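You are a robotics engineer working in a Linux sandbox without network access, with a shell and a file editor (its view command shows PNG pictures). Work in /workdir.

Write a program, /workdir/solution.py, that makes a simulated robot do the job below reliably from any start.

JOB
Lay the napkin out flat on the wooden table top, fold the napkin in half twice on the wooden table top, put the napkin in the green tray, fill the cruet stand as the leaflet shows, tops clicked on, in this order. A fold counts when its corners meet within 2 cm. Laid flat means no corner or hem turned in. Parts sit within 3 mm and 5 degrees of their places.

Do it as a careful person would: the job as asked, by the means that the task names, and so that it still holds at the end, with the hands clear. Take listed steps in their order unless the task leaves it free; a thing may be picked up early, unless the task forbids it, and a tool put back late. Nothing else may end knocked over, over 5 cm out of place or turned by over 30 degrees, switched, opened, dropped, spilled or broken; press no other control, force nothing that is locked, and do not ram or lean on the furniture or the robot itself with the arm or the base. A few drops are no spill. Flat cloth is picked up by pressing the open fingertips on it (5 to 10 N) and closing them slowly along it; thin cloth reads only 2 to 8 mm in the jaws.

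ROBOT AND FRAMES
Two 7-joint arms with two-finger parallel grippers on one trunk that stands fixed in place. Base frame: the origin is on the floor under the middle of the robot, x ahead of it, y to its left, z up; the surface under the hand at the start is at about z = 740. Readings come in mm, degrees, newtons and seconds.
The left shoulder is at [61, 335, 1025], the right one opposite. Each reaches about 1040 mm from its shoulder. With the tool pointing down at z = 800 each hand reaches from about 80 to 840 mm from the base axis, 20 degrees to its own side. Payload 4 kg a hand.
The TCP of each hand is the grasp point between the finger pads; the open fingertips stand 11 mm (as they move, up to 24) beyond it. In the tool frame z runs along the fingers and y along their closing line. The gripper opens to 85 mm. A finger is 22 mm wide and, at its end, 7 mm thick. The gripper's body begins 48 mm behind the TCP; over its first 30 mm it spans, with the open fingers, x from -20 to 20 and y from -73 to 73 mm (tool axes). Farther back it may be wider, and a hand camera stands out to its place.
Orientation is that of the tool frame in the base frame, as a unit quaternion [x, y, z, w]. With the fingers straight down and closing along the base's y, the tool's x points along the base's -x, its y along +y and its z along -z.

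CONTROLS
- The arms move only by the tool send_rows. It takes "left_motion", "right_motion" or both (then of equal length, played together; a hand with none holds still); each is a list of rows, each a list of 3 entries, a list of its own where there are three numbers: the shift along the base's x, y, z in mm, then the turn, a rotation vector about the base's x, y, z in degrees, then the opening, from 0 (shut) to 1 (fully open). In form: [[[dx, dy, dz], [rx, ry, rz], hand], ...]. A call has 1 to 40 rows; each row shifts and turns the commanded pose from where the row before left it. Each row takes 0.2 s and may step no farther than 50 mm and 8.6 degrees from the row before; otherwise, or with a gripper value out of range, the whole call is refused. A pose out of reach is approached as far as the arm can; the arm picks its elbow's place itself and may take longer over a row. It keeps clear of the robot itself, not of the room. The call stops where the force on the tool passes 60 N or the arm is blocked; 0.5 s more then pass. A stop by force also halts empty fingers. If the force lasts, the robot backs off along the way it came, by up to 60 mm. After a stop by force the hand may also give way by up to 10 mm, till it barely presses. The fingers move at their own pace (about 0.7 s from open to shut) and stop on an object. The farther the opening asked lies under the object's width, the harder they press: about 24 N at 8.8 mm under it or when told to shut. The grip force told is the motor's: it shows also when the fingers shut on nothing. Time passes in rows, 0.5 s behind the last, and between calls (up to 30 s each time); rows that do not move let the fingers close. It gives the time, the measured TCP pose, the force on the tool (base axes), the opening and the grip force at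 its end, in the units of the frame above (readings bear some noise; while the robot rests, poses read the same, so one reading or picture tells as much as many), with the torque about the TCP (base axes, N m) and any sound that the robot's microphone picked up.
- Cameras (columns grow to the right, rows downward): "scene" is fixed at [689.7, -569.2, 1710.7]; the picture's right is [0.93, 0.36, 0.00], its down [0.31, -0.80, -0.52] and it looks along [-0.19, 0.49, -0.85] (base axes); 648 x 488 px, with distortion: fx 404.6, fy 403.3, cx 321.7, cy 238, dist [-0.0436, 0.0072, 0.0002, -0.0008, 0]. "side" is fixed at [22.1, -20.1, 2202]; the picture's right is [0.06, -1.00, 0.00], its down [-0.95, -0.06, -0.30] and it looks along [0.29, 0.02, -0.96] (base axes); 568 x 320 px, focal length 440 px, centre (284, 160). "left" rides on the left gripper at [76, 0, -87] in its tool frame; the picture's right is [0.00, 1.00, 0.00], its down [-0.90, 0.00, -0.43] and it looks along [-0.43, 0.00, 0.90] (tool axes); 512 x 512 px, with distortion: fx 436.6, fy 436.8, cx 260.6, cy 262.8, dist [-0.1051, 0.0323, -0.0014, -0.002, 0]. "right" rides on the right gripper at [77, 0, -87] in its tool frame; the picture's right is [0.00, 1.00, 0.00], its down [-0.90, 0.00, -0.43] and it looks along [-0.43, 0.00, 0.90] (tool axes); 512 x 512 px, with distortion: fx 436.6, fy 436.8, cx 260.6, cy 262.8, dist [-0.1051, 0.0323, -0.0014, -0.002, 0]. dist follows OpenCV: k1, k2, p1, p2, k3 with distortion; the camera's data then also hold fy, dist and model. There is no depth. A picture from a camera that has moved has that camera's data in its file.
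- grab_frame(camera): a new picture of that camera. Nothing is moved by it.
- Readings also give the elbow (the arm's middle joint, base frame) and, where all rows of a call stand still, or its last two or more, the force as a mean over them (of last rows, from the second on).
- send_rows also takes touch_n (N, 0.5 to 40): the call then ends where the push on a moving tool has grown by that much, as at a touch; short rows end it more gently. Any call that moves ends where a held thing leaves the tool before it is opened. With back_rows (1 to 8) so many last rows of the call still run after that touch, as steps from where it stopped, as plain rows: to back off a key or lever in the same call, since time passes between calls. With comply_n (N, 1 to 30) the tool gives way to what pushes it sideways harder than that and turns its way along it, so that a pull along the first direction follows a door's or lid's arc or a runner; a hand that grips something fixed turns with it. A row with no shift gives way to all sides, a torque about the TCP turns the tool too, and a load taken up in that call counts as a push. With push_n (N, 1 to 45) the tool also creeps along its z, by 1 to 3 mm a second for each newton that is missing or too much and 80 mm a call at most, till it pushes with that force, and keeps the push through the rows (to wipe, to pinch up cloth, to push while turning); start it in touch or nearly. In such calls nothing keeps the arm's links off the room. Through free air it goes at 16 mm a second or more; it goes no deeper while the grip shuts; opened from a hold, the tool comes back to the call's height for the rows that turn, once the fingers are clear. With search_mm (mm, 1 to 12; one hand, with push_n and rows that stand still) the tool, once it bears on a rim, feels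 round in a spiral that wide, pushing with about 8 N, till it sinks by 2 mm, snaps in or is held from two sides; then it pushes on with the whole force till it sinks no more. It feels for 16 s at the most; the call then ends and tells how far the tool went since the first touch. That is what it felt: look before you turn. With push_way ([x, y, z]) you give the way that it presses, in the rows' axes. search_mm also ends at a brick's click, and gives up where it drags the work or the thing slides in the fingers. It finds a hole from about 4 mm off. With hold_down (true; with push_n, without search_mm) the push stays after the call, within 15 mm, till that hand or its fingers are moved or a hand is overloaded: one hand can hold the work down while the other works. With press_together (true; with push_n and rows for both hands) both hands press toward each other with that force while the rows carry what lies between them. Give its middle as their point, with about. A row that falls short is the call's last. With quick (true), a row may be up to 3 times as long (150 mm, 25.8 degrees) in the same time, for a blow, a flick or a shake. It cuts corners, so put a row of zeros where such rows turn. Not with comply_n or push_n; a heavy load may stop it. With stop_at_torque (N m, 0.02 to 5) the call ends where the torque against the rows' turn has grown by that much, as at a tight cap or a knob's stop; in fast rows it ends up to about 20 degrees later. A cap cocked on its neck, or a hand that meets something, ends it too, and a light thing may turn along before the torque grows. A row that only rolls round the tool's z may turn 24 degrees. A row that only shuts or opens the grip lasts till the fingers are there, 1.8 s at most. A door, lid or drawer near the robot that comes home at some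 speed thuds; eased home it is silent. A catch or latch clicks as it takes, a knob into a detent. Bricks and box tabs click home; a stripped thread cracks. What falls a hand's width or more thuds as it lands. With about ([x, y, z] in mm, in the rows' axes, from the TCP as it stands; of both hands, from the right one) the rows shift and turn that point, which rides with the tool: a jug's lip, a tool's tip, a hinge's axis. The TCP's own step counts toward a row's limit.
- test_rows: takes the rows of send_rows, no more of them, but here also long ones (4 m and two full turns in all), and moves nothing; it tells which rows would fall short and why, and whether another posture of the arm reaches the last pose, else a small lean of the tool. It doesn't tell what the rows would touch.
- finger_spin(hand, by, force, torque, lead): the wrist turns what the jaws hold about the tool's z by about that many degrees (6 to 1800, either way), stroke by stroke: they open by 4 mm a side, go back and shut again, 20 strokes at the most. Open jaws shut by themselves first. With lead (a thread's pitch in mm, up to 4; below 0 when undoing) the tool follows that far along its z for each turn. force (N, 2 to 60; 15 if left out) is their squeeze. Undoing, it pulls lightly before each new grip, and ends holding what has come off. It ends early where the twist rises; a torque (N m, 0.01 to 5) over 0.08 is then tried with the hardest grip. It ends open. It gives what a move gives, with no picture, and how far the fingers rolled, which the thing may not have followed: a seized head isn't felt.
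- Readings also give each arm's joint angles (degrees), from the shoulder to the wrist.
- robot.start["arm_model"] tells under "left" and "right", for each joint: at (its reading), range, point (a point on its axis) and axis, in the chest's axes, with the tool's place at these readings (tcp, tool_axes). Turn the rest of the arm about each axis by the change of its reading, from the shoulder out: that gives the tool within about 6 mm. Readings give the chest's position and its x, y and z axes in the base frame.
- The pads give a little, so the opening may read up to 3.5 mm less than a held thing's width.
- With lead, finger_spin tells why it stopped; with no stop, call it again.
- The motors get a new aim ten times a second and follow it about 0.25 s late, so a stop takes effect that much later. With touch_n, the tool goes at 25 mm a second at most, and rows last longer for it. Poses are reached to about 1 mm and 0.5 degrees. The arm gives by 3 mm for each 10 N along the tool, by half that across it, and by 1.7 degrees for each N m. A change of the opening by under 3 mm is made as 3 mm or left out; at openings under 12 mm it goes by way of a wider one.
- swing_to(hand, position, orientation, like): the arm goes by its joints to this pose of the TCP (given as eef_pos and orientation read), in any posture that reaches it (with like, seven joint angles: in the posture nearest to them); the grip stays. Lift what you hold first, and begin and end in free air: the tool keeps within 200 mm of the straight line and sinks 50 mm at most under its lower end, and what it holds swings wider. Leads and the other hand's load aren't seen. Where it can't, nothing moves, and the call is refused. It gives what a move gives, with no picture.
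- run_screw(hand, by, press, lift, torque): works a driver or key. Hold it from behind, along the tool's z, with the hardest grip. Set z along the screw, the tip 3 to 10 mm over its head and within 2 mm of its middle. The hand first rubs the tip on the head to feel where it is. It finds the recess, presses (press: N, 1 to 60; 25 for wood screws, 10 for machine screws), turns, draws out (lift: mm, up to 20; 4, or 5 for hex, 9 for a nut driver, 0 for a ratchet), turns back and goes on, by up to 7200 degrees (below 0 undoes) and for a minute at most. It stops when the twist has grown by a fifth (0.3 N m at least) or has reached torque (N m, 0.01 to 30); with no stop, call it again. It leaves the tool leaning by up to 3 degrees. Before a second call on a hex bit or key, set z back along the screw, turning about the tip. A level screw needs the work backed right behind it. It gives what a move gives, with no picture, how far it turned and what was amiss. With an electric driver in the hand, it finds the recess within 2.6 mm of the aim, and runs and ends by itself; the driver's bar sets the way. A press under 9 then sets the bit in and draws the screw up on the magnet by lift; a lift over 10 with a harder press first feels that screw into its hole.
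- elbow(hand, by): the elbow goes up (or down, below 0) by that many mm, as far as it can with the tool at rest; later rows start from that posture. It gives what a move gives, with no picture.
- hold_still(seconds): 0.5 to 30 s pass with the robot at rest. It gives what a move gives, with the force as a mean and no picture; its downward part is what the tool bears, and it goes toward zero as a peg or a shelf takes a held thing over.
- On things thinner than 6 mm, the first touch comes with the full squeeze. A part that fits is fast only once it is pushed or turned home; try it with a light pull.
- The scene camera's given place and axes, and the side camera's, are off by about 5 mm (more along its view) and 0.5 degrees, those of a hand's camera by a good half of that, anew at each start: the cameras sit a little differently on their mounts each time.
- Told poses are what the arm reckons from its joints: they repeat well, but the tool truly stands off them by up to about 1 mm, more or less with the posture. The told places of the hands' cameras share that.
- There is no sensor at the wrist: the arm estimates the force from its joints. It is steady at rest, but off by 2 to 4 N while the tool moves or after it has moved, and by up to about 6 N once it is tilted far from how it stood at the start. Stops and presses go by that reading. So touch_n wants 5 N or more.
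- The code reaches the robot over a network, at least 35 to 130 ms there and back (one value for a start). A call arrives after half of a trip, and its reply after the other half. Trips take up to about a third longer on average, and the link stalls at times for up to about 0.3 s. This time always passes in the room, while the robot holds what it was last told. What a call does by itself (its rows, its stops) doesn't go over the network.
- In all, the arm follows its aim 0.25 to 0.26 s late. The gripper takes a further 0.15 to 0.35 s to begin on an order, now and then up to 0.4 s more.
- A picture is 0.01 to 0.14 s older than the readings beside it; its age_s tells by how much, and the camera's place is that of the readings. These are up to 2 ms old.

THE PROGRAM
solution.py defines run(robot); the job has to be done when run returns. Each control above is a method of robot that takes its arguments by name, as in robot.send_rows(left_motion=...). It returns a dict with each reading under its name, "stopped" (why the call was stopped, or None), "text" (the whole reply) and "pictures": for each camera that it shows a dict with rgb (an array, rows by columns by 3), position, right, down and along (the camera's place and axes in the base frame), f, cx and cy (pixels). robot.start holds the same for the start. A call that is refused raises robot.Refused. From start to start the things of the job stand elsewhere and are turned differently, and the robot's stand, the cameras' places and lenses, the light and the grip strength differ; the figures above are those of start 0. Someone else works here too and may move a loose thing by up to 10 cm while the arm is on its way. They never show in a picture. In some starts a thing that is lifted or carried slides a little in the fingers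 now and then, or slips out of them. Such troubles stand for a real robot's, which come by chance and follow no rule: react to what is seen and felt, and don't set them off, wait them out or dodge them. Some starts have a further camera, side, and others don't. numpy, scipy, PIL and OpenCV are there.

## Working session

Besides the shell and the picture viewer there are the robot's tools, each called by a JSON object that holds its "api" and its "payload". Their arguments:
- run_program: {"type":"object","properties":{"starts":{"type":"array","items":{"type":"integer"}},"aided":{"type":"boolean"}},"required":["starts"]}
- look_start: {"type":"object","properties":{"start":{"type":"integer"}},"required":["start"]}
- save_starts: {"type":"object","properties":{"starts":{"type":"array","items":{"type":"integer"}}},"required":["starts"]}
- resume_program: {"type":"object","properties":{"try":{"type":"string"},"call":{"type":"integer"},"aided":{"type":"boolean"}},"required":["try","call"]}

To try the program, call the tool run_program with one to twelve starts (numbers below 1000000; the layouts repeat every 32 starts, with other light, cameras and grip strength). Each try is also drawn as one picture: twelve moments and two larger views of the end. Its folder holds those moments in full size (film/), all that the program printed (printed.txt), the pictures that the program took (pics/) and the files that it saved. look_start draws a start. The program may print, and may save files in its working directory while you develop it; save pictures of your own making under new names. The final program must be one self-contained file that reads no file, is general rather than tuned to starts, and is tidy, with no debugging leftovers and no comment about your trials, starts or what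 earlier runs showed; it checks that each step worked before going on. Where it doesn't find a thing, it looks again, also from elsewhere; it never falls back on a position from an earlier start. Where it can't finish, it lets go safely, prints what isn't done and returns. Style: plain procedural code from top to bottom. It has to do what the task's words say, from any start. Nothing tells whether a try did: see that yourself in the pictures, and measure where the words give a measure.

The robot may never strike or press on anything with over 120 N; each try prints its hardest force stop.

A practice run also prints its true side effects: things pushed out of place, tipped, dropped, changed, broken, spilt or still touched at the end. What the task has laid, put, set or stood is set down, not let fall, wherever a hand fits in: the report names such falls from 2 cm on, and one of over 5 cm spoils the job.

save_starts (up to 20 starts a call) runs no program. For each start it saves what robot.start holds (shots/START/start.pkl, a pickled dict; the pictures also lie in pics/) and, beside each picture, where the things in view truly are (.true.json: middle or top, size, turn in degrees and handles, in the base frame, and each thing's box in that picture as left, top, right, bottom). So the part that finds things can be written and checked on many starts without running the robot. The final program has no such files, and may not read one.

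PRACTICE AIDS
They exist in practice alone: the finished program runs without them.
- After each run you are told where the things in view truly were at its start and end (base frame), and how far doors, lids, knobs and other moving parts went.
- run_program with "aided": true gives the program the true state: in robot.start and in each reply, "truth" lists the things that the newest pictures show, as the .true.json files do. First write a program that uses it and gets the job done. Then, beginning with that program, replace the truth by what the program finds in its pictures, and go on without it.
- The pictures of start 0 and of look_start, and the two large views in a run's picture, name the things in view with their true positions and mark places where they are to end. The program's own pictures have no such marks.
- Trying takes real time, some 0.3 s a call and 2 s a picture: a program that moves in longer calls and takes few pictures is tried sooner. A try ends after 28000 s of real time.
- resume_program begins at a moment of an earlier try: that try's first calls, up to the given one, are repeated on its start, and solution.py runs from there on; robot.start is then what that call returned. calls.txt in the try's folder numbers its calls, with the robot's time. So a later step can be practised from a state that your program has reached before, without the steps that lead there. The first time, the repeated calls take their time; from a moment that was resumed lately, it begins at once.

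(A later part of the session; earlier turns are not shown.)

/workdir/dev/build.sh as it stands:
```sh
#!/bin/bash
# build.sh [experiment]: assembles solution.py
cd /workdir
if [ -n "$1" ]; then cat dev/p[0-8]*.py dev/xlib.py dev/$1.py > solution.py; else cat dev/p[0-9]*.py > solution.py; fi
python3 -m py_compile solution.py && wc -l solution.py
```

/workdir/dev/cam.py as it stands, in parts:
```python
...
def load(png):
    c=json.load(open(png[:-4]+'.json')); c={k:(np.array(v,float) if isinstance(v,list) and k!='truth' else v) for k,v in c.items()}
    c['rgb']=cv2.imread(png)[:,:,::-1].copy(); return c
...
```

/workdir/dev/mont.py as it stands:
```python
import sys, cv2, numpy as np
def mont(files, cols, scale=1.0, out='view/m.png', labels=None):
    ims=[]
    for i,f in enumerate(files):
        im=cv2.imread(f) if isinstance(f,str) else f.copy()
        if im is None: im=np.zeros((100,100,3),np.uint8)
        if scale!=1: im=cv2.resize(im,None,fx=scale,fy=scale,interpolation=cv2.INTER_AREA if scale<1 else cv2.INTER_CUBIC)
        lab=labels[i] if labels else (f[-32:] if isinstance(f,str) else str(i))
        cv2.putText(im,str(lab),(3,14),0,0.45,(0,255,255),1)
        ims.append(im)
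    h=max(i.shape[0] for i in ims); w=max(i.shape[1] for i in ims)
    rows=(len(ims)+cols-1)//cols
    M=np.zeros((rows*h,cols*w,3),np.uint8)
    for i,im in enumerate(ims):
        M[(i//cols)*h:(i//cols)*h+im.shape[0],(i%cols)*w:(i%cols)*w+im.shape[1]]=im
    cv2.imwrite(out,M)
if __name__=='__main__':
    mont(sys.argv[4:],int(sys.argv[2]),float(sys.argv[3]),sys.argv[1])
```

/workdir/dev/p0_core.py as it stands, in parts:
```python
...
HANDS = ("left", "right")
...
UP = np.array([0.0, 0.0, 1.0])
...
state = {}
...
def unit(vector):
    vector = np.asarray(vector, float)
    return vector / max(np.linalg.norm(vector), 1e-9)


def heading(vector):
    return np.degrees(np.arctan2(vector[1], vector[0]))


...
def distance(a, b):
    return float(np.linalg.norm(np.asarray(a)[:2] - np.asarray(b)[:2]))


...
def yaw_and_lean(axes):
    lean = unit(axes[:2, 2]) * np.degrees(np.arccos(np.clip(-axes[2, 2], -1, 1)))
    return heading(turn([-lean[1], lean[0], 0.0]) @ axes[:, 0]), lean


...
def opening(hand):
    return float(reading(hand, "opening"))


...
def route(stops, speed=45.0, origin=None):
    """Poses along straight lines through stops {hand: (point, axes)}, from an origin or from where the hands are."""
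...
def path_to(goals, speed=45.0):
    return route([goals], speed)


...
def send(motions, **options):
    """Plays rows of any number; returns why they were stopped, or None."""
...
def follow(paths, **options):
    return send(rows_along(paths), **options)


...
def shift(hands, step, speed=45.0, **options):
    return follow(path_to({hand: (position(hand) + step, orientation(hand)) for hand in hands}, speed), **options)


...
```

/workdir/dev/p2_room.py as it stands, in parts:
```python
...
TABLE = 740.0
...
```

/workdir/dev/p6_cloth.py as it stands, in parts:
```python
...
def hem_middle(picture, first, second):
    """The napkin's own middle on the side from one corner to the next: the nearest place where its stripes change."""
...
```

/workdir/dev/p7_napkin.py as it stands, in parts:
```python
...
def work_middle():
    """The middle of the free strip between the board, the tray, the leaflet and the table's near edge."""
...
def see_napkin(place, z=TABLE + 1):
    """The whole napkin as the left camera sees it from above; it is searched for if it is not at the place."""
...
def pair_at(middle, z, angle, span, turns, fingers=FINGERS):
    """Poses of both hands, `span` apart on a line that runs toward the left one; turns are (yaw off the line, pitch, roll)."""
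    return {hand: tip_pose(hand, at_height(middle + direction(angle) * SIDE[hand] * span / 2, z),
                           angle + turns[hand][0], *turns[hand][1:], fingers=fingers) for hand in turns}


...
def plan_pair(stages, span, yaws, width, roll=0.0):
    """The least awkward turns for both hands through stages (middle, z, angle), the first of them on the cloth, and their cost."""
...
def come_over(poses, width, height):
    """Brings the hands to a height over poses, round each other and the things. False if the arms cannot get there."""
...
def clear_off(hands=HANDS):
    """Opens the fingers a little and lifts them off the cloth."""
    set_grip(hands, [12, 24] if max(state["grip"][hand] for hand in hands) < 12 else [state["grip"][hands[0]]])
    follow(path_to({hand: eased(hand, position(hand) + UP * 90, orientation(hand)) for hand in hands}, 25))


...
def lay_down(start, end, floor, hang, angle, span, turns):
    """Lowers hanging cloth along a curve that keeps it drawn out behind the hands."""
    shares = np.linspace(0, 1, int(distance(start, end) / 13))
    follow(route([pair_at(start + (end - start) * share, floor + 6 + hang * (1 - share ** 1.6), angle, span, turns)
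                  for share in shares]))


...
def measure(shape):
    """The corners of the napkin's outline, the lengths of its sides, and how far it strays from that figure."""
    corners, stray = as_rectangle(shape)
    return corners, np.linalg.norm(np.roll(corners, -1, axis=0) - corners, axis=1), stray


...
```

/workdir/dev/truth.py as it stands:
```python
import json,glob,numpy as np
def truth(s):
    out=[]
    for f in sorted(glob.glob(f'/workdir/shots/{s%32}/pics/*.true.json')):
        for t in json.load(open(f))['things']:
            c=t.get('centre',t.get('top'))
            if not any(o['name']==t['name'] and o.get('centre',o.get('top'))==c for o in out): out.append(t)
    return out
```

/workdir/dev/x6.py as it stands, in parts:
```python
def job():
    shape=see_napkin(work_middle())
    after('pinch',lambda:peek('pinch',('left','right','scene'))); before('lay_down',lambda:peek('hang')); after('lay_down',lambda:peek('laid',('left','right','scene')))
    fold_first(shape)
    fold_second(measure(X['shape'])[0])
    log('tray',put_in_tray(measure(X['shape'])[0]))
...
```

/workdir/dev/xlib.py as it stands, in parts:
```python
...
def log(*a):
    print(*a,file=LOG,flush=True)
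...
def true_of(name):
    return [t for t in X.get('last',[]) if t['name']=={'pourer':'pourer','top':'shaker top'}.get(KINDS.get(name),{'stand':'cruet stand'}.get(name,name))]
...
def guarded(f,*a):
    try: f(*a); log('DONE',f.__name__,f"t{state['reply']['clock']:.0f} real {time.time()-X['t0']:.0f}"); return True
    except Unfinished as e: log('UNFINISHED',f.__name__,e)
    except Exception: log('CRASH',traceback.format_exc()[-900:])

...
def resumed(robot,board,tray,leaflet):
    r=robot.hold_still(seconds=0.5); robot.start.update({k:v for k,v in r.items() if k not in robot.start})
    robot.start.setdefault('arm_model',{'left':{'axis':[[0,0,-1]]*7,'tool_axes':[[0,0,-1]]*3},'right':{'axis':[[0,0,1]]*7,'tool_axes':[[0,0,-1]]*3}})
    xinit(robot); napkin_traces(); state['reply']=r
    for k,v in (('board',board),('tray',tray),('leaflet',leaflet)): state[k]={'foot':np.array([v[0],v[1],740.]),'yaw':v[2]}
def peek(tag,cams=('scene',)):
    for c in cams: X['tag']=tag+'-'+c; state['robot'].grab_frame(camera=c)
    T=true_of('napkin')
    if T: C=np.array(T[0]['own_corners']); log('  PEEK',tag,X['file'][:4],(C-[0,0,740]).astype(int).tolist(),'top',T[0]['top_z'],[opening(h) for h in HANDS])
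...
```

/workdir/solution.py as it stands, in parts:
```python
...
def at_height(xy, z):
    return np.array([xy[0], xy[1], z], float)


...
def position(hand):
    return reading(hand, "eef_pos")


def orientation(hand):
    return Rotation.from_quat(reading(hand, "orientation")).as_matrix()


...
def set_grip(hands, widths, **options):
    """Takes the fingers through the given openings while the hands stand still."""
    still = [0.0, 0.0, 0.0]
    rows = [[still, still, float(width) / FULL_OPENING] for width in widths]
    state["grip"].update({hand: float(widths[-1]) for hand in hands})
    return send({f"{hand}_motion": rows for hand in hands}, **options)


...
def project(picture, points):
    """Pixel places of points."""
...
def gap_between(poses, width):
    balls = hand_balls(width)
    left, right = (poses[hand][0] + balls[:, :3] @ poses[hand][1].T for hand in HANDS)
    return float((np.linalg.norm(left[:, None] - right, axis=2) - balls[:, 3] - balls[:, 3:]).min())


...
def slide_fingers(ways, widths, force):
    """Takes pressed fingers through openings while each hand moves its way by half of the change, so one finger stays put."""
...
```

```bash
cd /workdir && cat > dev/x7base.py <<'E'
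def own():
    return np.array(true_of('napkin')[0]['own_corners'])
def xpinch(poses,widths,ways,press,force,rows):
    hands=list(poses)
    come_over(poses,max(widths.values()),50)
    state['grip'].update(widths)
    follow(path_to({h:(p+UP*6,a) for h,(p,a) in poses.items()},8),touch_n=12)
    z=[0.,0.,0.]
    send({h+'_motion':[[z,z,widths[h]/85]]*7 for h in hands},push_n=press)
    send({h+'_motion':[[[*(ways[h]*widths[h]/2/rows).tolist(),0.],z,float(w)/85] for w in np.linspace(widths[h],0,rows+1)[1:]] for h in hands},push_n=force)
    state['grip'].update({h:0. for h in hands})
    shift(hands,UP*12,10)
    log('  xpinch',*(f"{h[0]} yaw {yaw_and_lean(p[1])[0]:.0f} lean {np.linalg.norm(yaw_and_lean(p[1])[1]):.0f} o{opening(h)}" for h,p in poses.items()))
def xfold2(shape,insets=(22,22),widths=(50,50),press=8,force=7,rows=5,end=125,yaws=None,ways=None):
    c=measure(shape)[0]; middle=np.array([work_middle()[0],c.mean(0)[1]])
    L,R=hem_middle(shape['picture'],c[2],c[3]),hem_middle(shape['picture'],c[0],c[1]); u=unit(L-R)
    log('  mids',L,c[2:4].mean(0),R,c[:2].mean(0))
    L,R=L-u*insets[0],R+u*insets[1]; mid,span,angle=(L+R)/2,distance(L,R),heading(u)
    start,end=middle-[145,0],middle+[end,0]
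    _,turns=plan_pair([(mid,TABLE,angle),(start,TABLE+165,90),(end,TABLE,90)],span,yaws or dict.fromkeys(HANDS,(0,180)),max(widths))
    xpinch(pair_at(mid,TABLE,angle,span,turns),dict(zip(HANDS,widths)),ways or dict.fromkeys(HANDS,np.zeros(2)),press,force,rows)
    peek('pinch',('right',))
    follow(route([pair_at(mid+unit(start-end)*30,TABLE+170,angle,span,turns)],20))
    span*=1.02
    follow(route([pair_at(start,TABLE+165,90,span,turns)],25))
    lay_down(start,end,TABLE,135,90,span,turns)
    clear_off()
    s=see_napkin(middle+[45,0]); log('  own',(own()-[0,0,740]).astype(int).tolist()); return s
def run(robot):
    resumed(robot,(425,-425,0),(331,219,0),(660,-259,-3)); guarded(job)
    print(''.join(l for l in open('log.txt') if not l.startswith('    c')))
E
cat > dev/x7.sh <<'E'
#!/bin/bash
# x7.sh 'python body of job()'
cd /workdir; (cat dev/x7base.py; echo "def job():"; echo "$1" | sed 's/^/    /') > dev/x7.py; dev/build.sh x7
E
chmod +x dev/x7.sh; dev/x7.sh 'xfold2(see_napkin(work_middle()+[0,60]),widths=(40,50))'
```

```text
1914 solution.py
```

{"api": "resume_program", "payload": {"try": "025_start66", "call": 197, "aided": true}}

```text
start 66: the program ran to its end; ended at 346 s after 21 calls; force stops 0; side effects: none; picture: runs/026_start66/film.png
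truly, at the start (base frame, mm): napkin middle [413.0, -123.0, 754.0], its own corners [[389.0, -79.0, 741.0], [451.0, -65.0, 788.0], [554.0, -161.0, 741.0], [339.0, -196.0, 741.0]], 35% lying open; wooden table top top [585.0, -285.0, 740.0], turned -90.0 degrees; napkin tray top [331.0, 219.0, 745.0], turned -90.0 degrees; cruet stand middle [308.0, -381.0, 761.0], turned 28.0 degrees; oil cruet middle [475.0, -260.0, 794.0], turned 125.0 degrees; vinegar cruet middle [566.0, -471.0, 802.0], turned -141.0 degrees; cheese shaker middle [482.0, -365.0, 784.0], turned 81.0 degrees; chili shaker middle [475.0, -497.0, 784.0], turned 147.0 degrees; pourer middle [262.0, -571.0, 753.0], turned -100.0 degrees; pourer middle [379.0, -608.0, 753.0], turned 142.0 degrees; shaker top middle [454.0, -619.0, 748.0], turned 133.0 degrees; shaker top middle [585.0, -613.0, 748.0], turned -24.0 degrees; white serving board middle [425.0, -425.0, 744.0], turned -90.0 degrees; green tray middle [331.0, 219.0, 751.0], turned -90.0 degrees; cruet leaflet middle [756.0, -263.0, 873.0], turned -93.0 degrees
truly, at the end (base frame, mm): napkin middle [528.0, -43.0, 744.0], its own corners [[444.0, -111.0, 741.0], [462.0, -122.0, 741.0], [459.0, -116.0, 741.0], [442.0, -100.0, 742.0]], 27% lying open; wooden table top top [585.0, -285.0, 740.0], turned -90.0 degrees; napkin tray top [331.0, 219.0, 745.0], turned -90.0 degrees; cruet stand middle [306.0, -715.0, 753.0], turned 27.0 degrees; oil cruet middle [562.0, -389.0, 802.0], turned 125.0 degrees; vinegar cruet middle [566.0, -471.0, 802.0], turned -141.0 degrees; cheese shaker middle [475.0, -388.0, 784.0], turned 81.0 degrees; chili shaker middle [475.0, -497.0, 784.0], turned 147.0 degrees; pourer middle [262.0, -571.0, 753.0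], turned -100.0 degrees; pourer middle [379.0, -608.0, 753.0], turned 142.0 degrees; shaker top middle [454.0, -619.0, 748.0], turned 133.0 degrees; shaker top middle [585.0, -613.0, 748.0], turned -24.0 degrees; white serving board middle [425.0, -425.0, 744.0], turned -90.0 degrees; cruet leaflet middle [756.0, -263.0, 873.0], turned -93.0 degrees
  SEE n001.png 0.5 gaps 6,8 st7 sides [316. 156. 317. 155.] z [1. 1. 6. 1.] top 755.0 mid [462. -41.]
  mids [462.5  37.1] [461.3  37.1] [ 463.4 -118.3] [ 461.9 -118.3]
  xpinch l yaw 90 lean 0 o2.0 r yaw -90 lean 12 o2.8
  PEEK pinch x002 [[325, -103, 1], [341, -112, 1], [598, -124, 2], [601, -115, 1]] top 768.0 [2.0, 2.8]
  laid [317. -41.] [587. -41.] span 114 l o2.0 err 3 r o3.1 err 4
  SEE n003.png 0.27 gap 30 st12 sides [176. 152. 159. 165.] z [1. 1. 1. 2.] top 764.0 mid [528. -42.]
  own [[444, -111, 1], [462, -122, 1], [459, -116, 1], [442, -100, 2]]
DONE job t346 real 208
```

```bash
cd /workdir && python3 dev/mont.py view/a.png 3 1.0 runs/026_start66/x002*.png runs/026_start66/n003.png runs/026_start66/n001.png; grep '^    c' runs/026_start66/log.txt | cut -c1-200
```

```text
    c6 t317 l[462.   15.4 769.9] F[-1.  0.  1.] o40.3 r[ 464.  -100.8  771.9] F[ 0. -1. -0.] o50.1 {'touch_n': 12}   
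    c7 t319 l[462.8  14.5 763.9] F[-3.  3.  8.] o40.3 r[464.5 -99.3 764.6] F[-0. -3.  8.] o50.4 {'push_n': 8}   
    c8 t326 l[463.4  13.6 765.8] F[-1.  1.  7.] o7.6 r[465.1 -98.1 767.8] F[-0.  0.  8.] o3.1 {'push_n': 7}   
```

View /workdir/view/a.png

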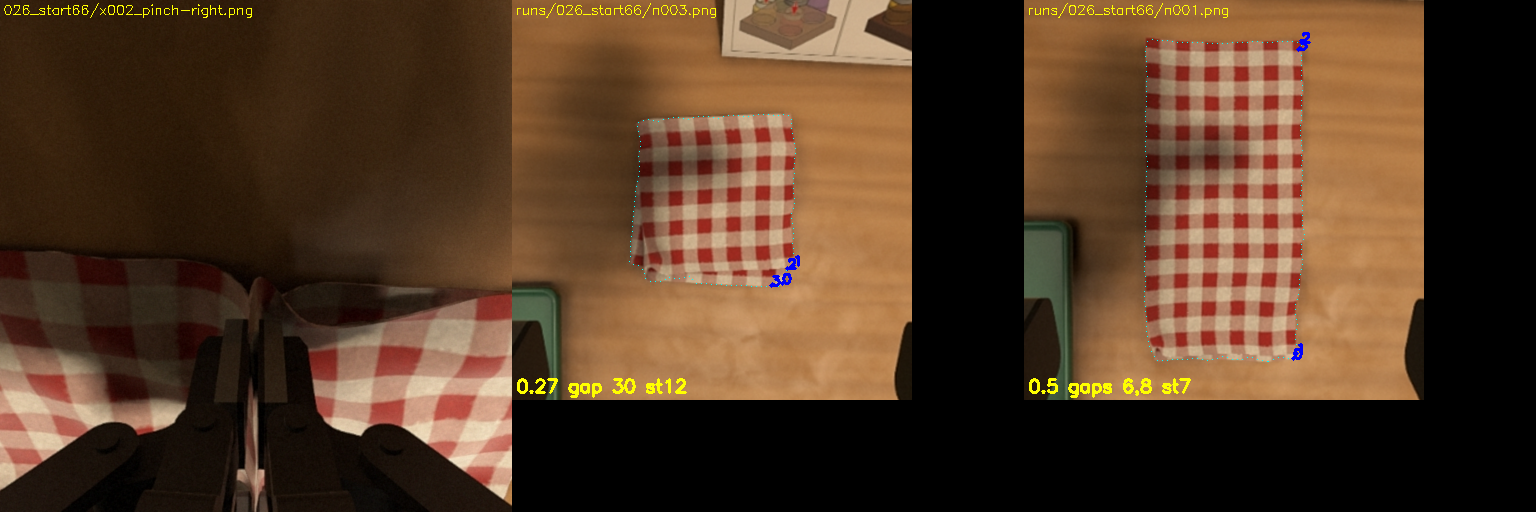

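```bash
cd /workdir; dev/x7.sh 'xfold2(see_napkin(work_middle()+[0,60]),widths=(40,40),press=24,force=22,insets=(14,14))'
```

```text
1914 solution.py
```

{"api": "resume_program", "payload": {"try": "025_start66", "call": 197, "aided": true}}

```text
start 66: the program ran to its end; ended at 347 s after 21 calls; force stops 0; side effects: none; picture: runs/027_start66/film.png
truly, at the start (base frame, mm): napkin middle [413.0, -123.0, 754.0], its own corners [[389.0, -79.0, 741.0], [451.0, -65.0, 788.0], [554.0, -161.0, 741.0], [339.0, -196.0, 741.0]], 35% lying open; wooden table top top [585.0, -285.0, 740.0], turned -90.0 degrees; napkin tray top [331.0, 219.0, 745.0], turned -90.0 degrees; cruet stand middle [308.0, -381.0, 761.0], turned 28.0 degrees; oil cruet middle [475.0, -260.0, 794.0], turned 125.0 degrees; vinegar cruet middle [566.0, -471.0, 802.0], turned -141.0 degrees; cheese shaker middle [482.0, -365.0, 784.0], turned 81.0 degrees; chili shaker middle [475.0, -497.0, 784.0], turned 147.0 degrees; pourer middle [262.0, -571.0, 753.0], turned -100.0 degrees; pourer middle [379.0, -608.0, 753.0], turned 142.0 degrees; shaker top middle [454.0, -619.0, 748.0], turned 133.0 degrees; shaker top middle [585.0, -613.0, 748.0], turned -24.0 degrees; white serving board middle [425.0, -425.0, 744.0], turned -90.0 degrees; green tray middle [331.0, 219.0, 751.0], turned -90.0 degrees; cruet leaflet middle [756.0, -263.0, 873.0], turned -93.0 degrees
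truly, at the end (base frame, mm): napkin middle [516.0, -5.0, 747.0], its own corners [[420.0, -66.0, 741.0], [450.0, -102.0, 741.0], [478.0, -118.0, 741.0], [430.0, 86.0, 741.0]], 34% lying open; wooden table top top [585.0, -285.0, 740.0], turned -90.0 degrees; napkin tray top [331.0, 219.0, 745.0], turned -90.0 degrees; cruet stand middle [306.0, -715.0, 753.0], turned 27.0 degrees; oil cruet middle [562.0, -389.0, 802.0], turned 125.0 degrees; vinegar cruet middle [566.0, -471.0, 802.0], turned -141.0 degrees; cheese shaker middle [475.0, -388.0, 784.0], turned 81.0 degrees; chili shaker middle [475.0, -497.0, 784.0], turned 147.0 degrees; pourer middle [262.0, -571.0, 753.0], turned -100.0 degrees; pourer middle [379.0, -608.0, 753.0], turned 142.0 degrees; shaker top middle [454.0, -619.0, 748.0], turned 133.0 degrees; shaker top middle [585.0, -613.0, 748.0], turned -24.0 degrees; white serving board middle [425.0, -425.0, 744.0], turned -90.0 degrees; cruet leaflet middle [756.0, -263.0, 873.0], turned -93.0 degrees
  SEE n001.png 0.5 gaps 6,8 st7 sides [316. 156. 317. 155.] z [1. 1. 6. 1.] top 755.0 mid [462. -41.]
  mids [462.5  37.1] [461.3  37.1] [ 463.5 -118.3] [ 462.1 -118.3]
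  xpinch l yaw 90 lean 0 o1.7 r yaw -90 lean 0 o2.0
  PEEK pinch x002 [[316, -103, 1], [326, -109, 1], [600, -116, 4], [607, -107, 1]] top 759.0 [1.7, 2.0]
  laid [317. -41.] [587. -41.] span 130 l o1.7 err 1 r o2.0 err 1
  SEE n003.png 0.34 gaps 32,47 st25 sides [184. 173. 161. 233.] z [1. 1. 1. 1.] top 772.0 mid [517.  -9.]
  own [[420, -66, 1], [450, -102, 1], [478, -118, 1], [430, 86, 1]]
DONE job t347 real 159
```

```bash
cd /workdir && cat >> dev/x7base.py <<'E'
def xtent(shape,insets=(14,24),widths=(38,36),lift=80,press=6,force=5,end=125,pitch=(12,12)):
    c=measure(shape)[0]; middle=np.array([work_middle()[0],c.mean(0)[1]])
    L,R=hem_middle(shape['picture'],c[2],c[3]),hem_middle(shape['picture'],c[0],c[1]); u=unit(L-R); whole=distance(L,R)-insets[0]
    L,R0,R=L-u*insets[0],R,R+u*insets[1]; span,angle=distance(L,R),heading(u)
    turns={'left':(0,-pitch[0],0),'right':(180,-pitch[1],0)}
    pose=lambda h,p,z:pair_at(p,z,angle,0,turns)[h]
    xpinch({'left':pose('left',L,TABLE)},{'left':widths[0]},{'left':np.zeros(2)},8,7,5); peek('p1',('left',))
    L2=R0+u*np.sqrt(whole**2-(lift+10)**2)
    follow(route([{'left':pose('left',L2,TABLE+lift)}],15)); peek('tent',('left',))
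    P=pose('right',R,TABLE); log('  gap',gap_between({'left':(position('left'),orientation('left')),'right':P},40),gap_between({'left':(position('left'),orientation('left')),'right':(P[0]+UP*50,P[1])},40))
    state['grip']['right']=widths[1]; O=(P[0]+UP*50-at_height(u,0)*40,P[1])
    follow(route([{'right':(O[0]+UP*60,O[1])},{'right':O}],42)); peek('over',('right',))
    follow(route([{'right':(P[0]+UP*30,P[1])}],15))
    follow(path_to({'right':(P[0]+UP*6,P[1])},8),touch_n=12); set_grip(['right'],[widths[1]]*5,push_n=press)
    slide_fingers({'right':np.zeros(2)},np.linspace(widths[1],0,6)[1:],force); shift(['right'],UP*12,10); peek('p2',('right',))
    start,end=middle-[145,0],middle+[end,0]; mid=(L+R)/2
    follow(route([pair_at(mid-u*10,TABLE+lift+10,angle,span-3,turns),pair_at(mid+unit(start-end)*30,TABLE+170,angle,span,turns)],20))
    span*=1.02
    follow(route([pair_at(start,TABLE+165,90,span,turns)],25))
    lay_down(start,end,TABLE,135,90,span,turns)
    clear_off()
    s=see_napkin(middle+[45,0]); log('  own',(own()-[0,0,740]).astype(int).tolist()); return s
E
dev/x7.sh 'xtent(see_napkin(work_middle()+[0,60]),pitch=(14,14))'; python3 - <<'E'
import sys; sys.path.insert(0,'/workdir')
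import os; os.chdir('/tmp')
import solution as S, numpy as np
turns={'left':(0,-14,0),'right':(180,-14,0)}
for h,p,z in (('left',[462,23],740),('left',[462,-9],820),('right',[462,-94],740)):
    P=S.pair_at(np.array(p,float),z,90,0,turns)[h]; print(h,P[0],P[1][:,2],P[1][:,0])
A=S.pair_at(np.array([462,-9.]),820,90,0,turns)['left']; B=S.pair_at(np.array([462,-94.]),740,90,0,turns)['right']
print([round(S.gap_between({'left':A,'right':(B[0]+S.UP*u,B[1])},40)) for u in (0,30,60,90)])
E
```

```text
1936 solution.py
left [462.   28.8 765.9] [-0.  -0.2 -1. ] [ 0.   1.  -0.2]
left [462.   -3.2 845.9] [-0.  -0.2 -1. ] [ 0.   1.  -0.2]
right [462.  -99.8 765.9] [ 0.   0.2 -1. ] [-0.  -1.  -0.2]
[71, 70, 64, 63]
```

{"api": "resume_program", "payload": {"try": "025_start66", "call": 197, "aided": true}}

```text
start 66: the program ran to its end; ended at 358 s after 31 calls; force stops 0; side effects: none; picture: runs/028_start66/film.png
truly, at the start (base frame, mm): napkin middle [413.0, -123.0, 754.0], its own corners [[389.0, -79.0, 741.0], [451.0, -65.0, 788.0], [554.0, -161.0, 741.0], [339.0, -196.0, 741.0]], 35% lying open; wooden table top top [585.0, -285.0, 740.0], turned -90.0 degrees; napkin tray top [331.0, 219.0, 745.0], turned -90.0 degrees; cruet stand middle [308.0, -381.0, 761.0], turned 28.0 degrees; oil cruet middle [475.0, -260.0, 794.0], turned 125.0 degrees; vinegar cruet middle [566.0, -471.0, 802.0], turned -141.0 degrees; cheese shaker middle [482.0, -365.0, 784.0], turned 81.0 degrees; chili shaker middle [475.0, -497.0, 784.0], turned 147.0 degrees; pourer middle [262.0, -571.0, 753.0], turned -100.0 degrees; pourer middle [379.0, -608.0, 753.0], turned 142.0 degrees; shaker top middle [454.0, -619.0, 748.0], turned 133.0 degrees; shaker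 top middle [585.0, -613.0, 748.0], turned -24.0 degrees; white serving board middle [425.0, -425.0, 744.0], turned -90.0 degrees; green tray middle [331.0, 219.0, 751.0], turned -90.0 degrees; cruet leaflet middle [756.0, -263.0, 873.0], turned -93.0 degrees
truly, at the end (base frame, mm): napkin middle [538.0, -53.0, 744.0], its own corners [[475.0, -134.0, 741.0], [472.0, -131.0, 742.0], [499.0, -147.0, 741.0], [494.0, -140.0, 751.0]], 26% lying open; wooden table top top [585.0, -285.0, 740.0], turned -90.0 degrees; napkin tray top [331.0, 219.0, 745.0], turned -90.0 degrees; cruet stand middle [306.0, -715.0, 753.0], turned 27.0 degrees; oil cruet middle [562.0, -389.0, 802.0], turned 125.0 degrees; vinegar cruet middle [566.0, -471.0, 802.0], turned -141.0 degrees; cheese shaker middle [475.0, -388.0, 784.0], turned 81.0 degrees; chili shaker middle [475.0, -497.0, 784.0], turned 147.0 degrees; pourer middle [262.0, -571.0, 753.0], turned -100.0 degrees; pourer middle [379.0, -608.0, 753.0], turned 142.0 degrees; shaker top middle [454.0, -619.0, 748.0], turned 133.0 degrees; shaker top middle [585.0, -613.0, 748.0], turned -24.0 degrees; white serving board middle [425.0, -425.0, 744.0], turned -90.0 degrees; cruet leaflet middle [756.0, -263.0, 873.0], turned -93.0 degrees
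  SEE n001.png 0.5 gaps 6,8 st7 sides [316. 156. 317. 155.] z [1. 1. 6. 1.] top 755.0 mid [462. -41.]
  xpinch l yaw 90 lean 14 o2.5
  PEEK p1 x002 [[307, -94, 1], [311, -97, 2], [619, -103, 5], [613, -103, 1]] top 766.0 [2.5, 84.8]
  PEEK tent x003 [[324, -78, 1], [327, -83, 1], [601, -91, 4], [595, -92, 1]] top 837.0 [2.5, 84.8]
  gap 71.74412962171905 65.4185181216854
  PEEK over x004 [[324, -78, 1], [328, -83, 1], [601, -91, 4], [595, -92, 1]] top 837.0 [2.5, 36.4]
  PEEK p2 x005 [[339, -85, 1], [349, -91, 2], [584, -105, 3], [586, -96, 1]] top 836.0 [2.5, 3.6]
  laid [317. -41.] [587. -41.] span 120 l o2.8 err 2 r o3.6 err 3
  SEE n006.png 0.26 gap 31 st14 sides [158. 152. 157. 171.] z [ 1.  2.  1. 11.] top 761.0 mid [536. -52.]
  own [[475, -134, 1], [472, -131, 2], [499, -147, 1], [494, -140, 11]]
DONE job t358 real 214
```

```bash
cd /workdir && python3 dev/mont.py view/a.png 5 0.8 runs/028_start66/x00[2345]*.png runs/028_start66/n006.png; grep '^    c' runs/028_start66/log.txt | cut -c1-200
```

```text
    c6 t317 l[462.3  29.2 772.6] F[-2.  1.  1.] o38.1 {'touch_n': 12}   
    c7 t319 l[462.5  27.1 765.8] F[-2.  4.  6.] o38.1 {'push_n': 8}   
    c8 t322 l[464.2  26.  767.1] F[-1.  3.  7.] o2.5 {'push_n': 7}   
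    c16 t333 r[ 464.1 -100.9  771.7] F[ 0. -1.  1.] o36.4 {'touch_n': 12}   
    c17 t334 r[464.8 -98.9 766.7] F[-1. -1.  7.] o36.7 {'push_n': 6}   
    c18 t337 r[464.7 -98.7 769.5] F[ 1. -1.  6.] o7.3 {'push_n': 5}   
```

View /workdir/view/a.png

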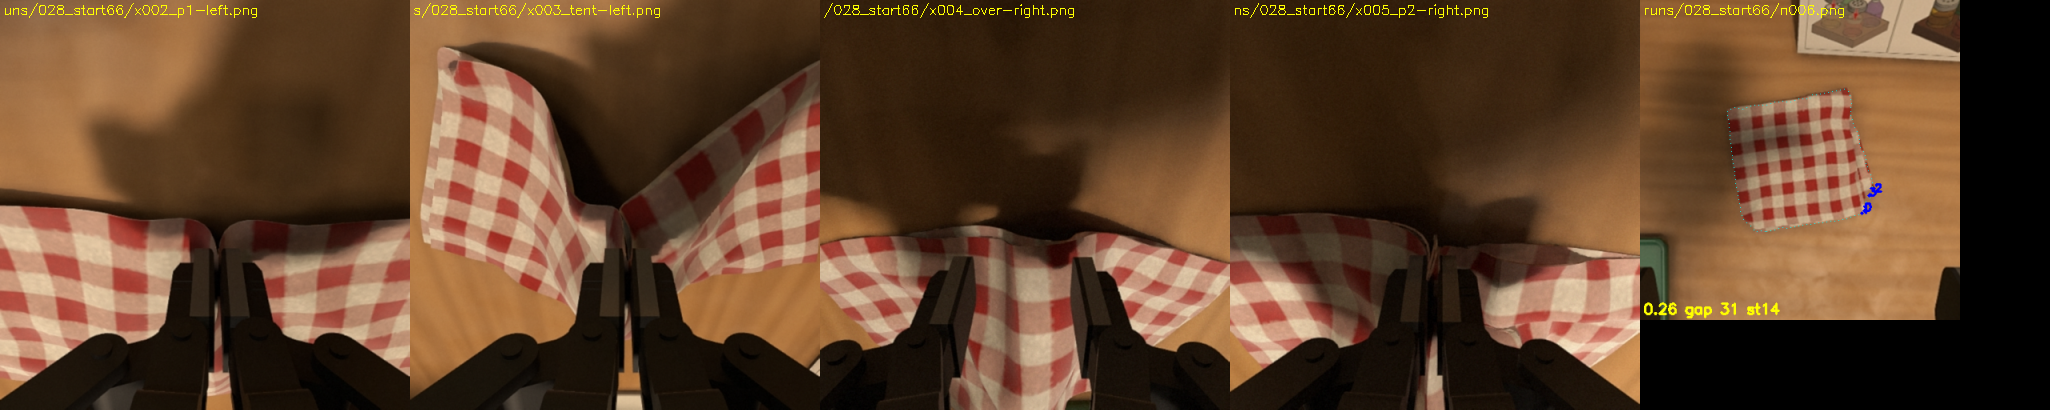

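```bash
cd /workdir && cat >> dev/x7base.py <<'E'
def lay_down_peek(start,end,floor,hang,angle,span,turns):
    shares=np.linspace(0,1,int(distance(start,end)/13)); peek('hang',('left','right'))
    for part in np.array_split(shares,4):
        follow(route([pair_at(start+(end-start)*s,floor+6+hang*(1-s**1.6),angle,span,turns) for s in part])); peek('lay',('right',))
    peek('laid',('left',))
E
dev/x7.sh 'global lay_down; lay_down=lay_down_peek
xtent(see_napkin(work_middle()+[0,60]),pitch=(14,14))'
```

```text
1942 solution.py
```

{"api": "resume_program", "payload": {"try": "025_start66", "call": 197, "aided": true}}

```text
start 66: the program ran to its end; ended at 364 s after 41 calls; force stops 0; side effects: none; picture: runs/029_start66/film.png
truly, at the start (base frame, mm): napkin middle [413.0, -123.0, 754.0], its own corners [[389.0, -79.0, 741.0], [451.0, -65.0, 788.0], [554.0, -161.0, 741.0], [339.0, -196.0, 741.0]], 35% lying open; wooden table top top [585.0, -285.0, 740.0], turned -90.0 degrees; napkin tray top [331.0, 219.0, 745.0], turned -90.0 degrees; cruet stand middle [308.0, -381.0, 761.0], turned 28.0 degrees; oil cruet middle [475.0, -260.0, 794.0], turned 125.0 degrees; vinegar cruet middle [566.0, -471.0, 802.0], turned -141.0 degrees; cheese shaker middle [482.0, -365.0, 784.0], turned 81.0 degrees; chili shaker middle [475.0, -497.0, 784.0], turned 147.0 degrees; pourer middle [262.0, -571.0, 753.0], turned -100.0 degrees; pourer middle [379.0, -608.0, 753.0], turned 142.0 degrees; shaker top middle [454.0, -619.0, 748.0], turned 133.0 degrees; shaker top middle [585.0, -613.0, 748.0], turned -24.0 degrees; white serving board middle [425.0, -425.0, 744.0], turned -90.0 degrees; green tray middle [331.0, 219.0, 751.0], turned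 -90.0 degrees; cruet leaflet middle [756.0, -263.0, 873.0], turned -93.0 degrees
truly, at the end (base frame, mm): napkin middle [535.0, -55.0, 745.0], its own corners [[469.0, -131.0, 742.0], [471.0, -132.0, 744.0], [482.0, -144.0, 741.0], [476.0, -135.0, 744.0]], 26% lying open; wooden table top top [585.0, -285.0, 740.0], turned -90.0 degrees; napkin tray top [331.0, 219.0, 745.0], turned -90.0 degrees; cruet stand middle [306.0, -715.0, 753.0], turned 27.0 degrees; oil cruet middle [562.0, -389.0, 802.0], turned 125.0 degrees; vinegar cruet middle [566.0, -471.0, 802.0], turned -141.0 degrees; cheese shaker middle [475.0, -388.0, 784.0], turned 81.0 degrees; chili shaker middle [475.0, -497.0, 784.0], turned 147.0 degrees; pourer middle [262.0, -571.0, 753.0], turned -100.0 degrees; pourer middle [379.0, -608.0, 753.0], turned 142.0 degrees; shaker top middle [454.0, -619.0, 748.0], turned 133.0 degrees; shaker top middle [585.0, -613.0, 748.0], turned -24.0 degrees; white serving board middle [425.0, -425.0, 744.0], turned -90.0 degrees; cruet leaflet middle [756.0, -263.0, 873.0], turned -93.0 degrees
  SEE n001.png 0.5 gaps 6,8 st7 sides [316. 156. 317. 155.] z [1. 1. 6. 1.] top 755.0 mid [462. -41.]
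  xpinch l yaw 90 lean 14 o2.5
  PEEK p1 x002 [[307, -93, 1], [311, -96, 2], [619, -102, 5], [613, -101, 1]] top 768.0 [2.5, 84.8]
  PEEK tent x003 [[325, -81, 1], [328, -86, 1], [602, -91, 4], [595, -92, 1]] top 836.0 [2.5, 84.8]
  gap 71.49301758580283 65.23187697568608
  PEEK over x004 [[325, -81, 1], [328, -86, 1], [602, -91, 4], [595, -92, 1]] top 836.0 [2.5, 36.1]
  PEEK p2 x005 [[337, -86, 1], [342, -91, 1], [576, -113, 2], [583, -99, 1]] top 836.0 [2.5, 3.6]
  PEEK hang x007 [[310, -120, 48], [305, -127, 57], [349, -142, 56], [345, -122, 50]] top 932.0 [2.5, 3.1]
  PEEK lay x008 [[357, -121, 14], [352, -129, 23], [399, -137, 17], [389, -119, 12]] top 896.0 [2.5, 3.1]
  PEEK lay x009 [[396, -126, 1], [393, -129, 4], [421, -145, 1], [411, -132, 8]] top 867.0 [2.5, 3.1]
  PEEK lay x010 [[420, -129, 1], [422, -129, 1], [445, -146, 1], [437, -134, 8]] top 825.0 [2.5, 3.1]
  PEEK lay x011 [[474, -132, 5], [476, -133, 6], [484, -145, 1], [479, -135, 6]] top 776.0 [2.8, 3.1]
  PEEK laid x012 [[474, -132, 5], [476, -133, 6], [484, -145, 1], [479, -135, 6]] top 776.0 [2.8, 3.1]
  SEE n013.png 0.26 gap 18 st14 sides [155. 156. 158. 169.] z [2. 4. 1. 4.] top 767.0 mid [533. -55.]
  own [[469, -131, 2], [471, -132, 4], [482, -144, 1], [476, -135, 4]]
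DONE job t364 real 237
```

```bash
cd /workdir && python3 dev/mont.py view/a.png 4 0.8 runs/029_start66/x00[6789]*.png runs/029_start66/x01[012]*.png runs/029_start66/n013.png
```

```text
(no output)
```

View /workdir/view/a.png

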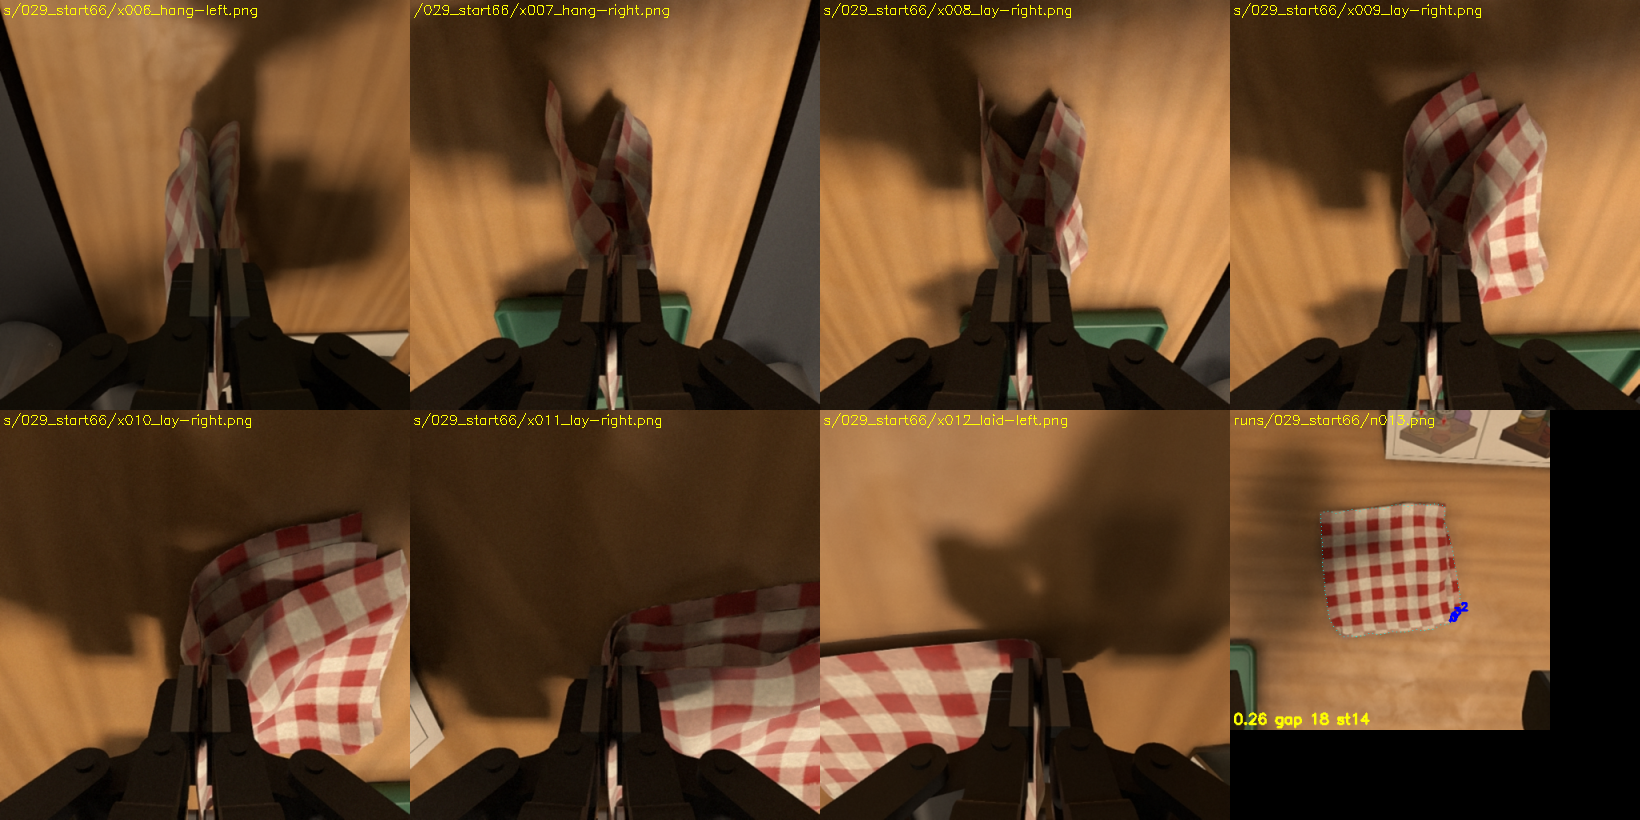

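```bash
cd /workdir && cat dev/v.py | head -40; python3 - <<'E'
import sys,os,json,cv2,numpy as np
sys.path.insert(0,'/workdir'); os.chdir('/tmp')
import solution as S
ims=[]
for f in ('028_start66/x004_over-right','029_start66/x004_over-right'):
    p=json.load(open(f'/workdir/runs/{f}.json')); p={k:np.array(v) if isinstance(v,list) and k!='truth' else v for k,v in p.items()}
    im=cv2.imread(f'/workdir/runs/{f}.png'); im=(255*(im/255.)**0.6).astype(np.uint8)
    for y in (-130,-120,-110,-100):
        for z,c in((741,(0,255,0)),(760,(255,0,0))):
            for x in (400,432,464,496,528):
                q=S.project(p,[x,y,z]); cv2.circle(im,tuple(q.astype(int)),2,c,-1)
    ims.append(im)
cv2.imwrite('/workdir/view/a.png',np.hstack(ims))
E
```

```text
import glob,json,numpy as np,cv2,sys,time
src=''.join(open(f).read() for f in sorted(glob.glob('/workdir/dev/p[0-8]*.py')))
exec(src,globals())
RUNS=sorted({p.split('/')[-1] for p in glob.glob('/workdir/runs/020_*')},key=lambda r:int(r.split('start')[1]))
def raw(f):
    c=json.load(open(f[:-4]+'.json')); c['rgb']=cv2.imread(f)[:,:,::-1].copy(); return c
def pic(f,hand=None):
    c=raw(f); tr=c.pop('truth',None); hand=hand or c.get('hand') or ('left' if 'overL' in f or 'tray' in f else 'right')
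    p=prepared(c,hand,np.array(c['tcp']),np.array(c['axes']),c['opening']); p['truth']=tr or []; p['file']=f; return p
def files(run,tag=''): return sorted(glob.glob(f'/workdir/runs/{run}/x*{tag}*.png'))
def begin(run):
    state.clear(); state['cameras']={}
    return [pic(f) for f in files(run,'over')]
def thing(p,name): return [t for t in p['truth'] if t['name']==name]
def crop(p,centre,half=40,scale=4,marks=(),gain=1.0):
    u,v=project(p,centre); h=int(half); M=np.array([[scale,0,-(u-h)*scale],[0,scale,-(v-h)*scale]],float)
    im=cv2.warpAffine(np.clip(p['rgb'][:,:,::-1]*gain,0,255).astype(np.uint8),M,(2*h*scale,2*h*scale),flags=cv2.INTER_CUBIC)
    for pts,col in marks:
        for q in project(p,np.asarray(pts,float).reshape(-1,3)): cv2.circle(im,tuple(np.round(M@[*q,1]).astype(int).tolist()),1,col,-1)
    return im
from mont import mont
from truth import truth
np.set_printoptions(suppress=True,linewidth=170,precision=1)
def tr0(run,name): return [t for t in truth(int(run.split('start')[1])) if t['name']==name]
def fixtures(P):
    b=state['board']=find_patch(P,'grey',BOARD,748,np.array([500,-375]),160,[-4,0,4])
    state['tray']=find_patch(P,'tray',TRAY,760,b['foot'][:2]+[-80,610],120,range(-20,21,5)); state['leaflet']=find_leaflet(P)
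```

View /workdir/view/a.png

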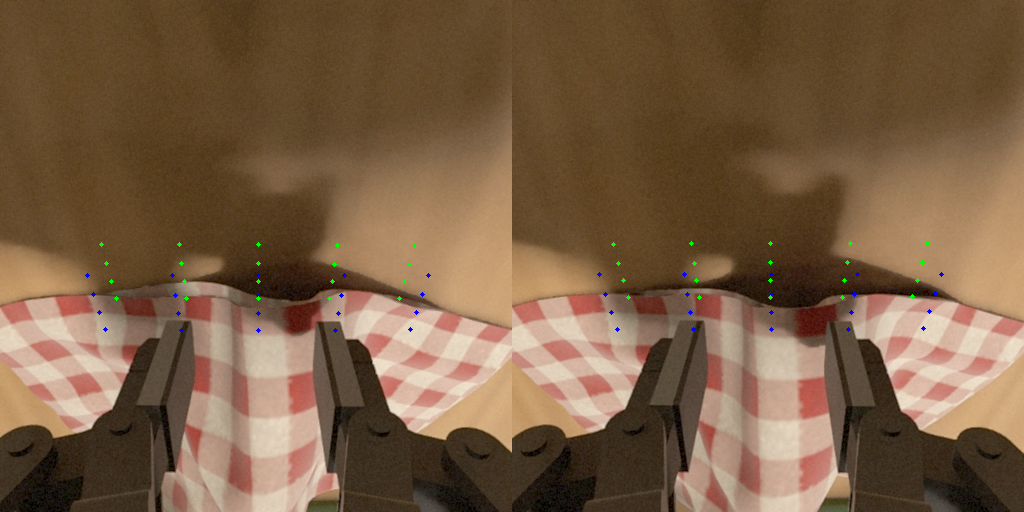

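```bash
cd /workdir; dev/x7.sh 'after("lay_down",lambda:peek("laid",("right",))); before("lay_down",lambda:peek("hang",("right",)))
s=xtent(see_napkin(work_middle()+[0,60]),pitch=(6,6),insets=(13,11),widths=(50,40),lift=45)
log("tray",put_in_tray(measure(s)[0])[0]); log("  own",(own()-[0,0,740]).astype(int).tolist())'
```

```text
1943 solution.py
```

{"api": "resume_program", "payload": {"try": "025_start66", "call": 197, "aided": true}}

```text
start 66: the program ran to its end; ended at 395 s after 50 calls; force stops 0; side effects: none; picture: runs/030_start66/film.png
truly, at the start (base frame, mm): napkin middle [413.0, -123.0, 754.0], its own corners [[389.0, -79.0, 741.0], [451.0, -65.0, 788.0], [554.0, -161.0, 741.0], [339.0, -196.0, 741.0]], 35% lying open; wooden table top top [585.0, -285.0, 740.0], turned -90.0 degrees; napkin tray top [331.0, 219.0, 745.0], turned -90.0 degrees; cruet stand middle [308.0, -381.0, 761.0], turned 28.0 degrees; oil cruet middle [475.0, -260.0, 794.0], turned 125.0 degrees; vinegar cruet middle [566.0, -471.0, 802.0], turned -141.0 degrees; cheese shaker middle [482.0, -365.0, 784.0], turned 81.0 degrees; chili shaker middle [475.0, -497.0, 784.0], turned 147.0 degrees; pourer middle [262.0, -571.0, 753.0], turned -100.0 degrees; pourer middle [379.0, -608.0, 753.0], turned 142.0 degrees; shaker top middle [454.0, -619.0, 748.0], turned 133.0 degrees; shaker top middle [585.0, -613.0, 748.0], turned -24.0 degrees; white serving board middle [425.0, -425.0, 744.0], turned -90.0 degrees; green tray middle [331.0, 219.0, 751.0], turned -90.0 degrees; cruet leaflet middle [756.0, -263.0, 873.0], turned -93.0 degrees
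truly, at the end (base frame, mm): napkin middle [329.0, 235.0, 752.0], its own corners [[221.0, 234.0, 766.0], [280.0, 133.0, 746.0], [256.0, 161.0, 748.0], [227.0, 235.0, 756.0]], 30% lying open; wooden table top top [585.0, -285.0, 740.0], turned -90.0 degrees; napkin tray top [331.0, 219.0, 745.0], turned -90.0 degrees; cruet stand middle [306.0, -715.0, 753.0], turned 27.0 degrees; oil cruet middle [562.0, -389.0, 802.0], turned 125.0 degrees; vinegar cruet middle [566.0, -471.0, 802.0], turned -141.0 degrees; cheese shaker middle [475.0, -388.0, 784.0], turned 81.0 degrees; chili shaker middle [475.0, -497.0, 784.0], turned 147.0 degrees; pourer middle [262.0, -571.0, 753.0], turned -100.0 degrees; pourer middle [379.0, -608.0, 753.0], turned 142.0 degrees; shaker top middle [454.0, -619.0, 748.0], turned 133.0 degrees; shaker top middle [585.0, -613.0, 748.0], turned -24.0 degrees; white serving board middle [425.0, -425.0, 744.0], turned -90.0 degrees; green tray middle [331.0, 219.0, 751.0], turned -90.0 degrees; cruet leaflet middle [756.0, -263.0, 873.0], turned -93.0 degrees
  SEE n001.png 0.5 gaps 6,8 st7 sides [316. 156. 317. 155.] z [1. 1. 6. 1.] top 755.0 mid [462. -41.]
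  xpinch l yaw 90 lean 6 o2.5
  PEEK p1 x002 [[308, -91, 1], [313, -95, 2], [617, -99, 5], [612, -99, 1]] top 766.0 [2.5, 84.8]
  PEEK tent x003 [[312, -84, 1], [317, -88, 2], [614, -94, 5], [609, -95, 1]] top 802.0 [2.5, 84.8]
  gap 63.01304997187202 59.03855443043332
  PEEK over x004 [[312, -84, 1], [317, -88, 2], [614, -94, 5], [609, -95, 1]] top 802.0 [2.5, 40.0]
  PEEK p2 x005 [[326, -93, 1], [336, -100, 1], [599, -103, 5], [597, -101, 1]] top 802.0 [2.5, 2.8]
  PEEK hang x006 [[307, -110, 28], [305, -114, 49], [325, -112, 28], [318, -106, 25]] top 925.0 [2.5, 2.8]
  laid [317. -41.] [587. -41.] span 134 l o2.8 err 2 r o2.8 err 2
  PEEK laid x007 [[445, -111, 6], [464, -121, 2], [459, -115, 1], [449, -106, 4]] top 767.0 [2.8, 2.8]
  SEE n008.png 0.27 gap 21 st9 sides [168. 152. 158. 163.] z [5. 2. 1. 4.] top 763.0 mid [525. -37.]
  own [[446, -110, 5], [465, -120, 2], [459, -114, 1], [449, -106, 4]]
put_in_tray  c32 t360
  pinch True 44 l yaw 93 lean 25 o2.5 r yaw 93 lean 20 o2.0
  PEEK hang x009 [[158, 239, 36], [202, 146, 92], [215, 165, 58], [164, 241, 38]] top 969.0 [2.5, 2.0]
  laid [206. 219.] [401. 219.] span 108 l o2.8 err 1 r o2.0 err 1
  PEEK laid x010 [[222, 235, 25], [279, 133, 6], [256, 161, 8], [227, 236, 15]] top 780.0 [2.8, 2.0]
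  SEE n011.png 0.3 gaps 6,37 st31 sides [153. 159. 192. 198.] z [26.  6.  8. 16.] top 779.0 mid [330. 225.]
tray False
  own [[221, 234, 26], [280, 133, 6], [256, 161, 8], [227, 235, 16]]
DONE job t395 real 355
```

```bash
cd /workdir && R=$(ls -d runs/* | tail -1); python3 dev/mont.py view/a.png 4 0.7 $R/x*over*.png $R/x*p2*.png $R/x*hang*.png $R/x*laid*.png $(ls $R/n*.png | tail -2)
```

```text
(no output)
```

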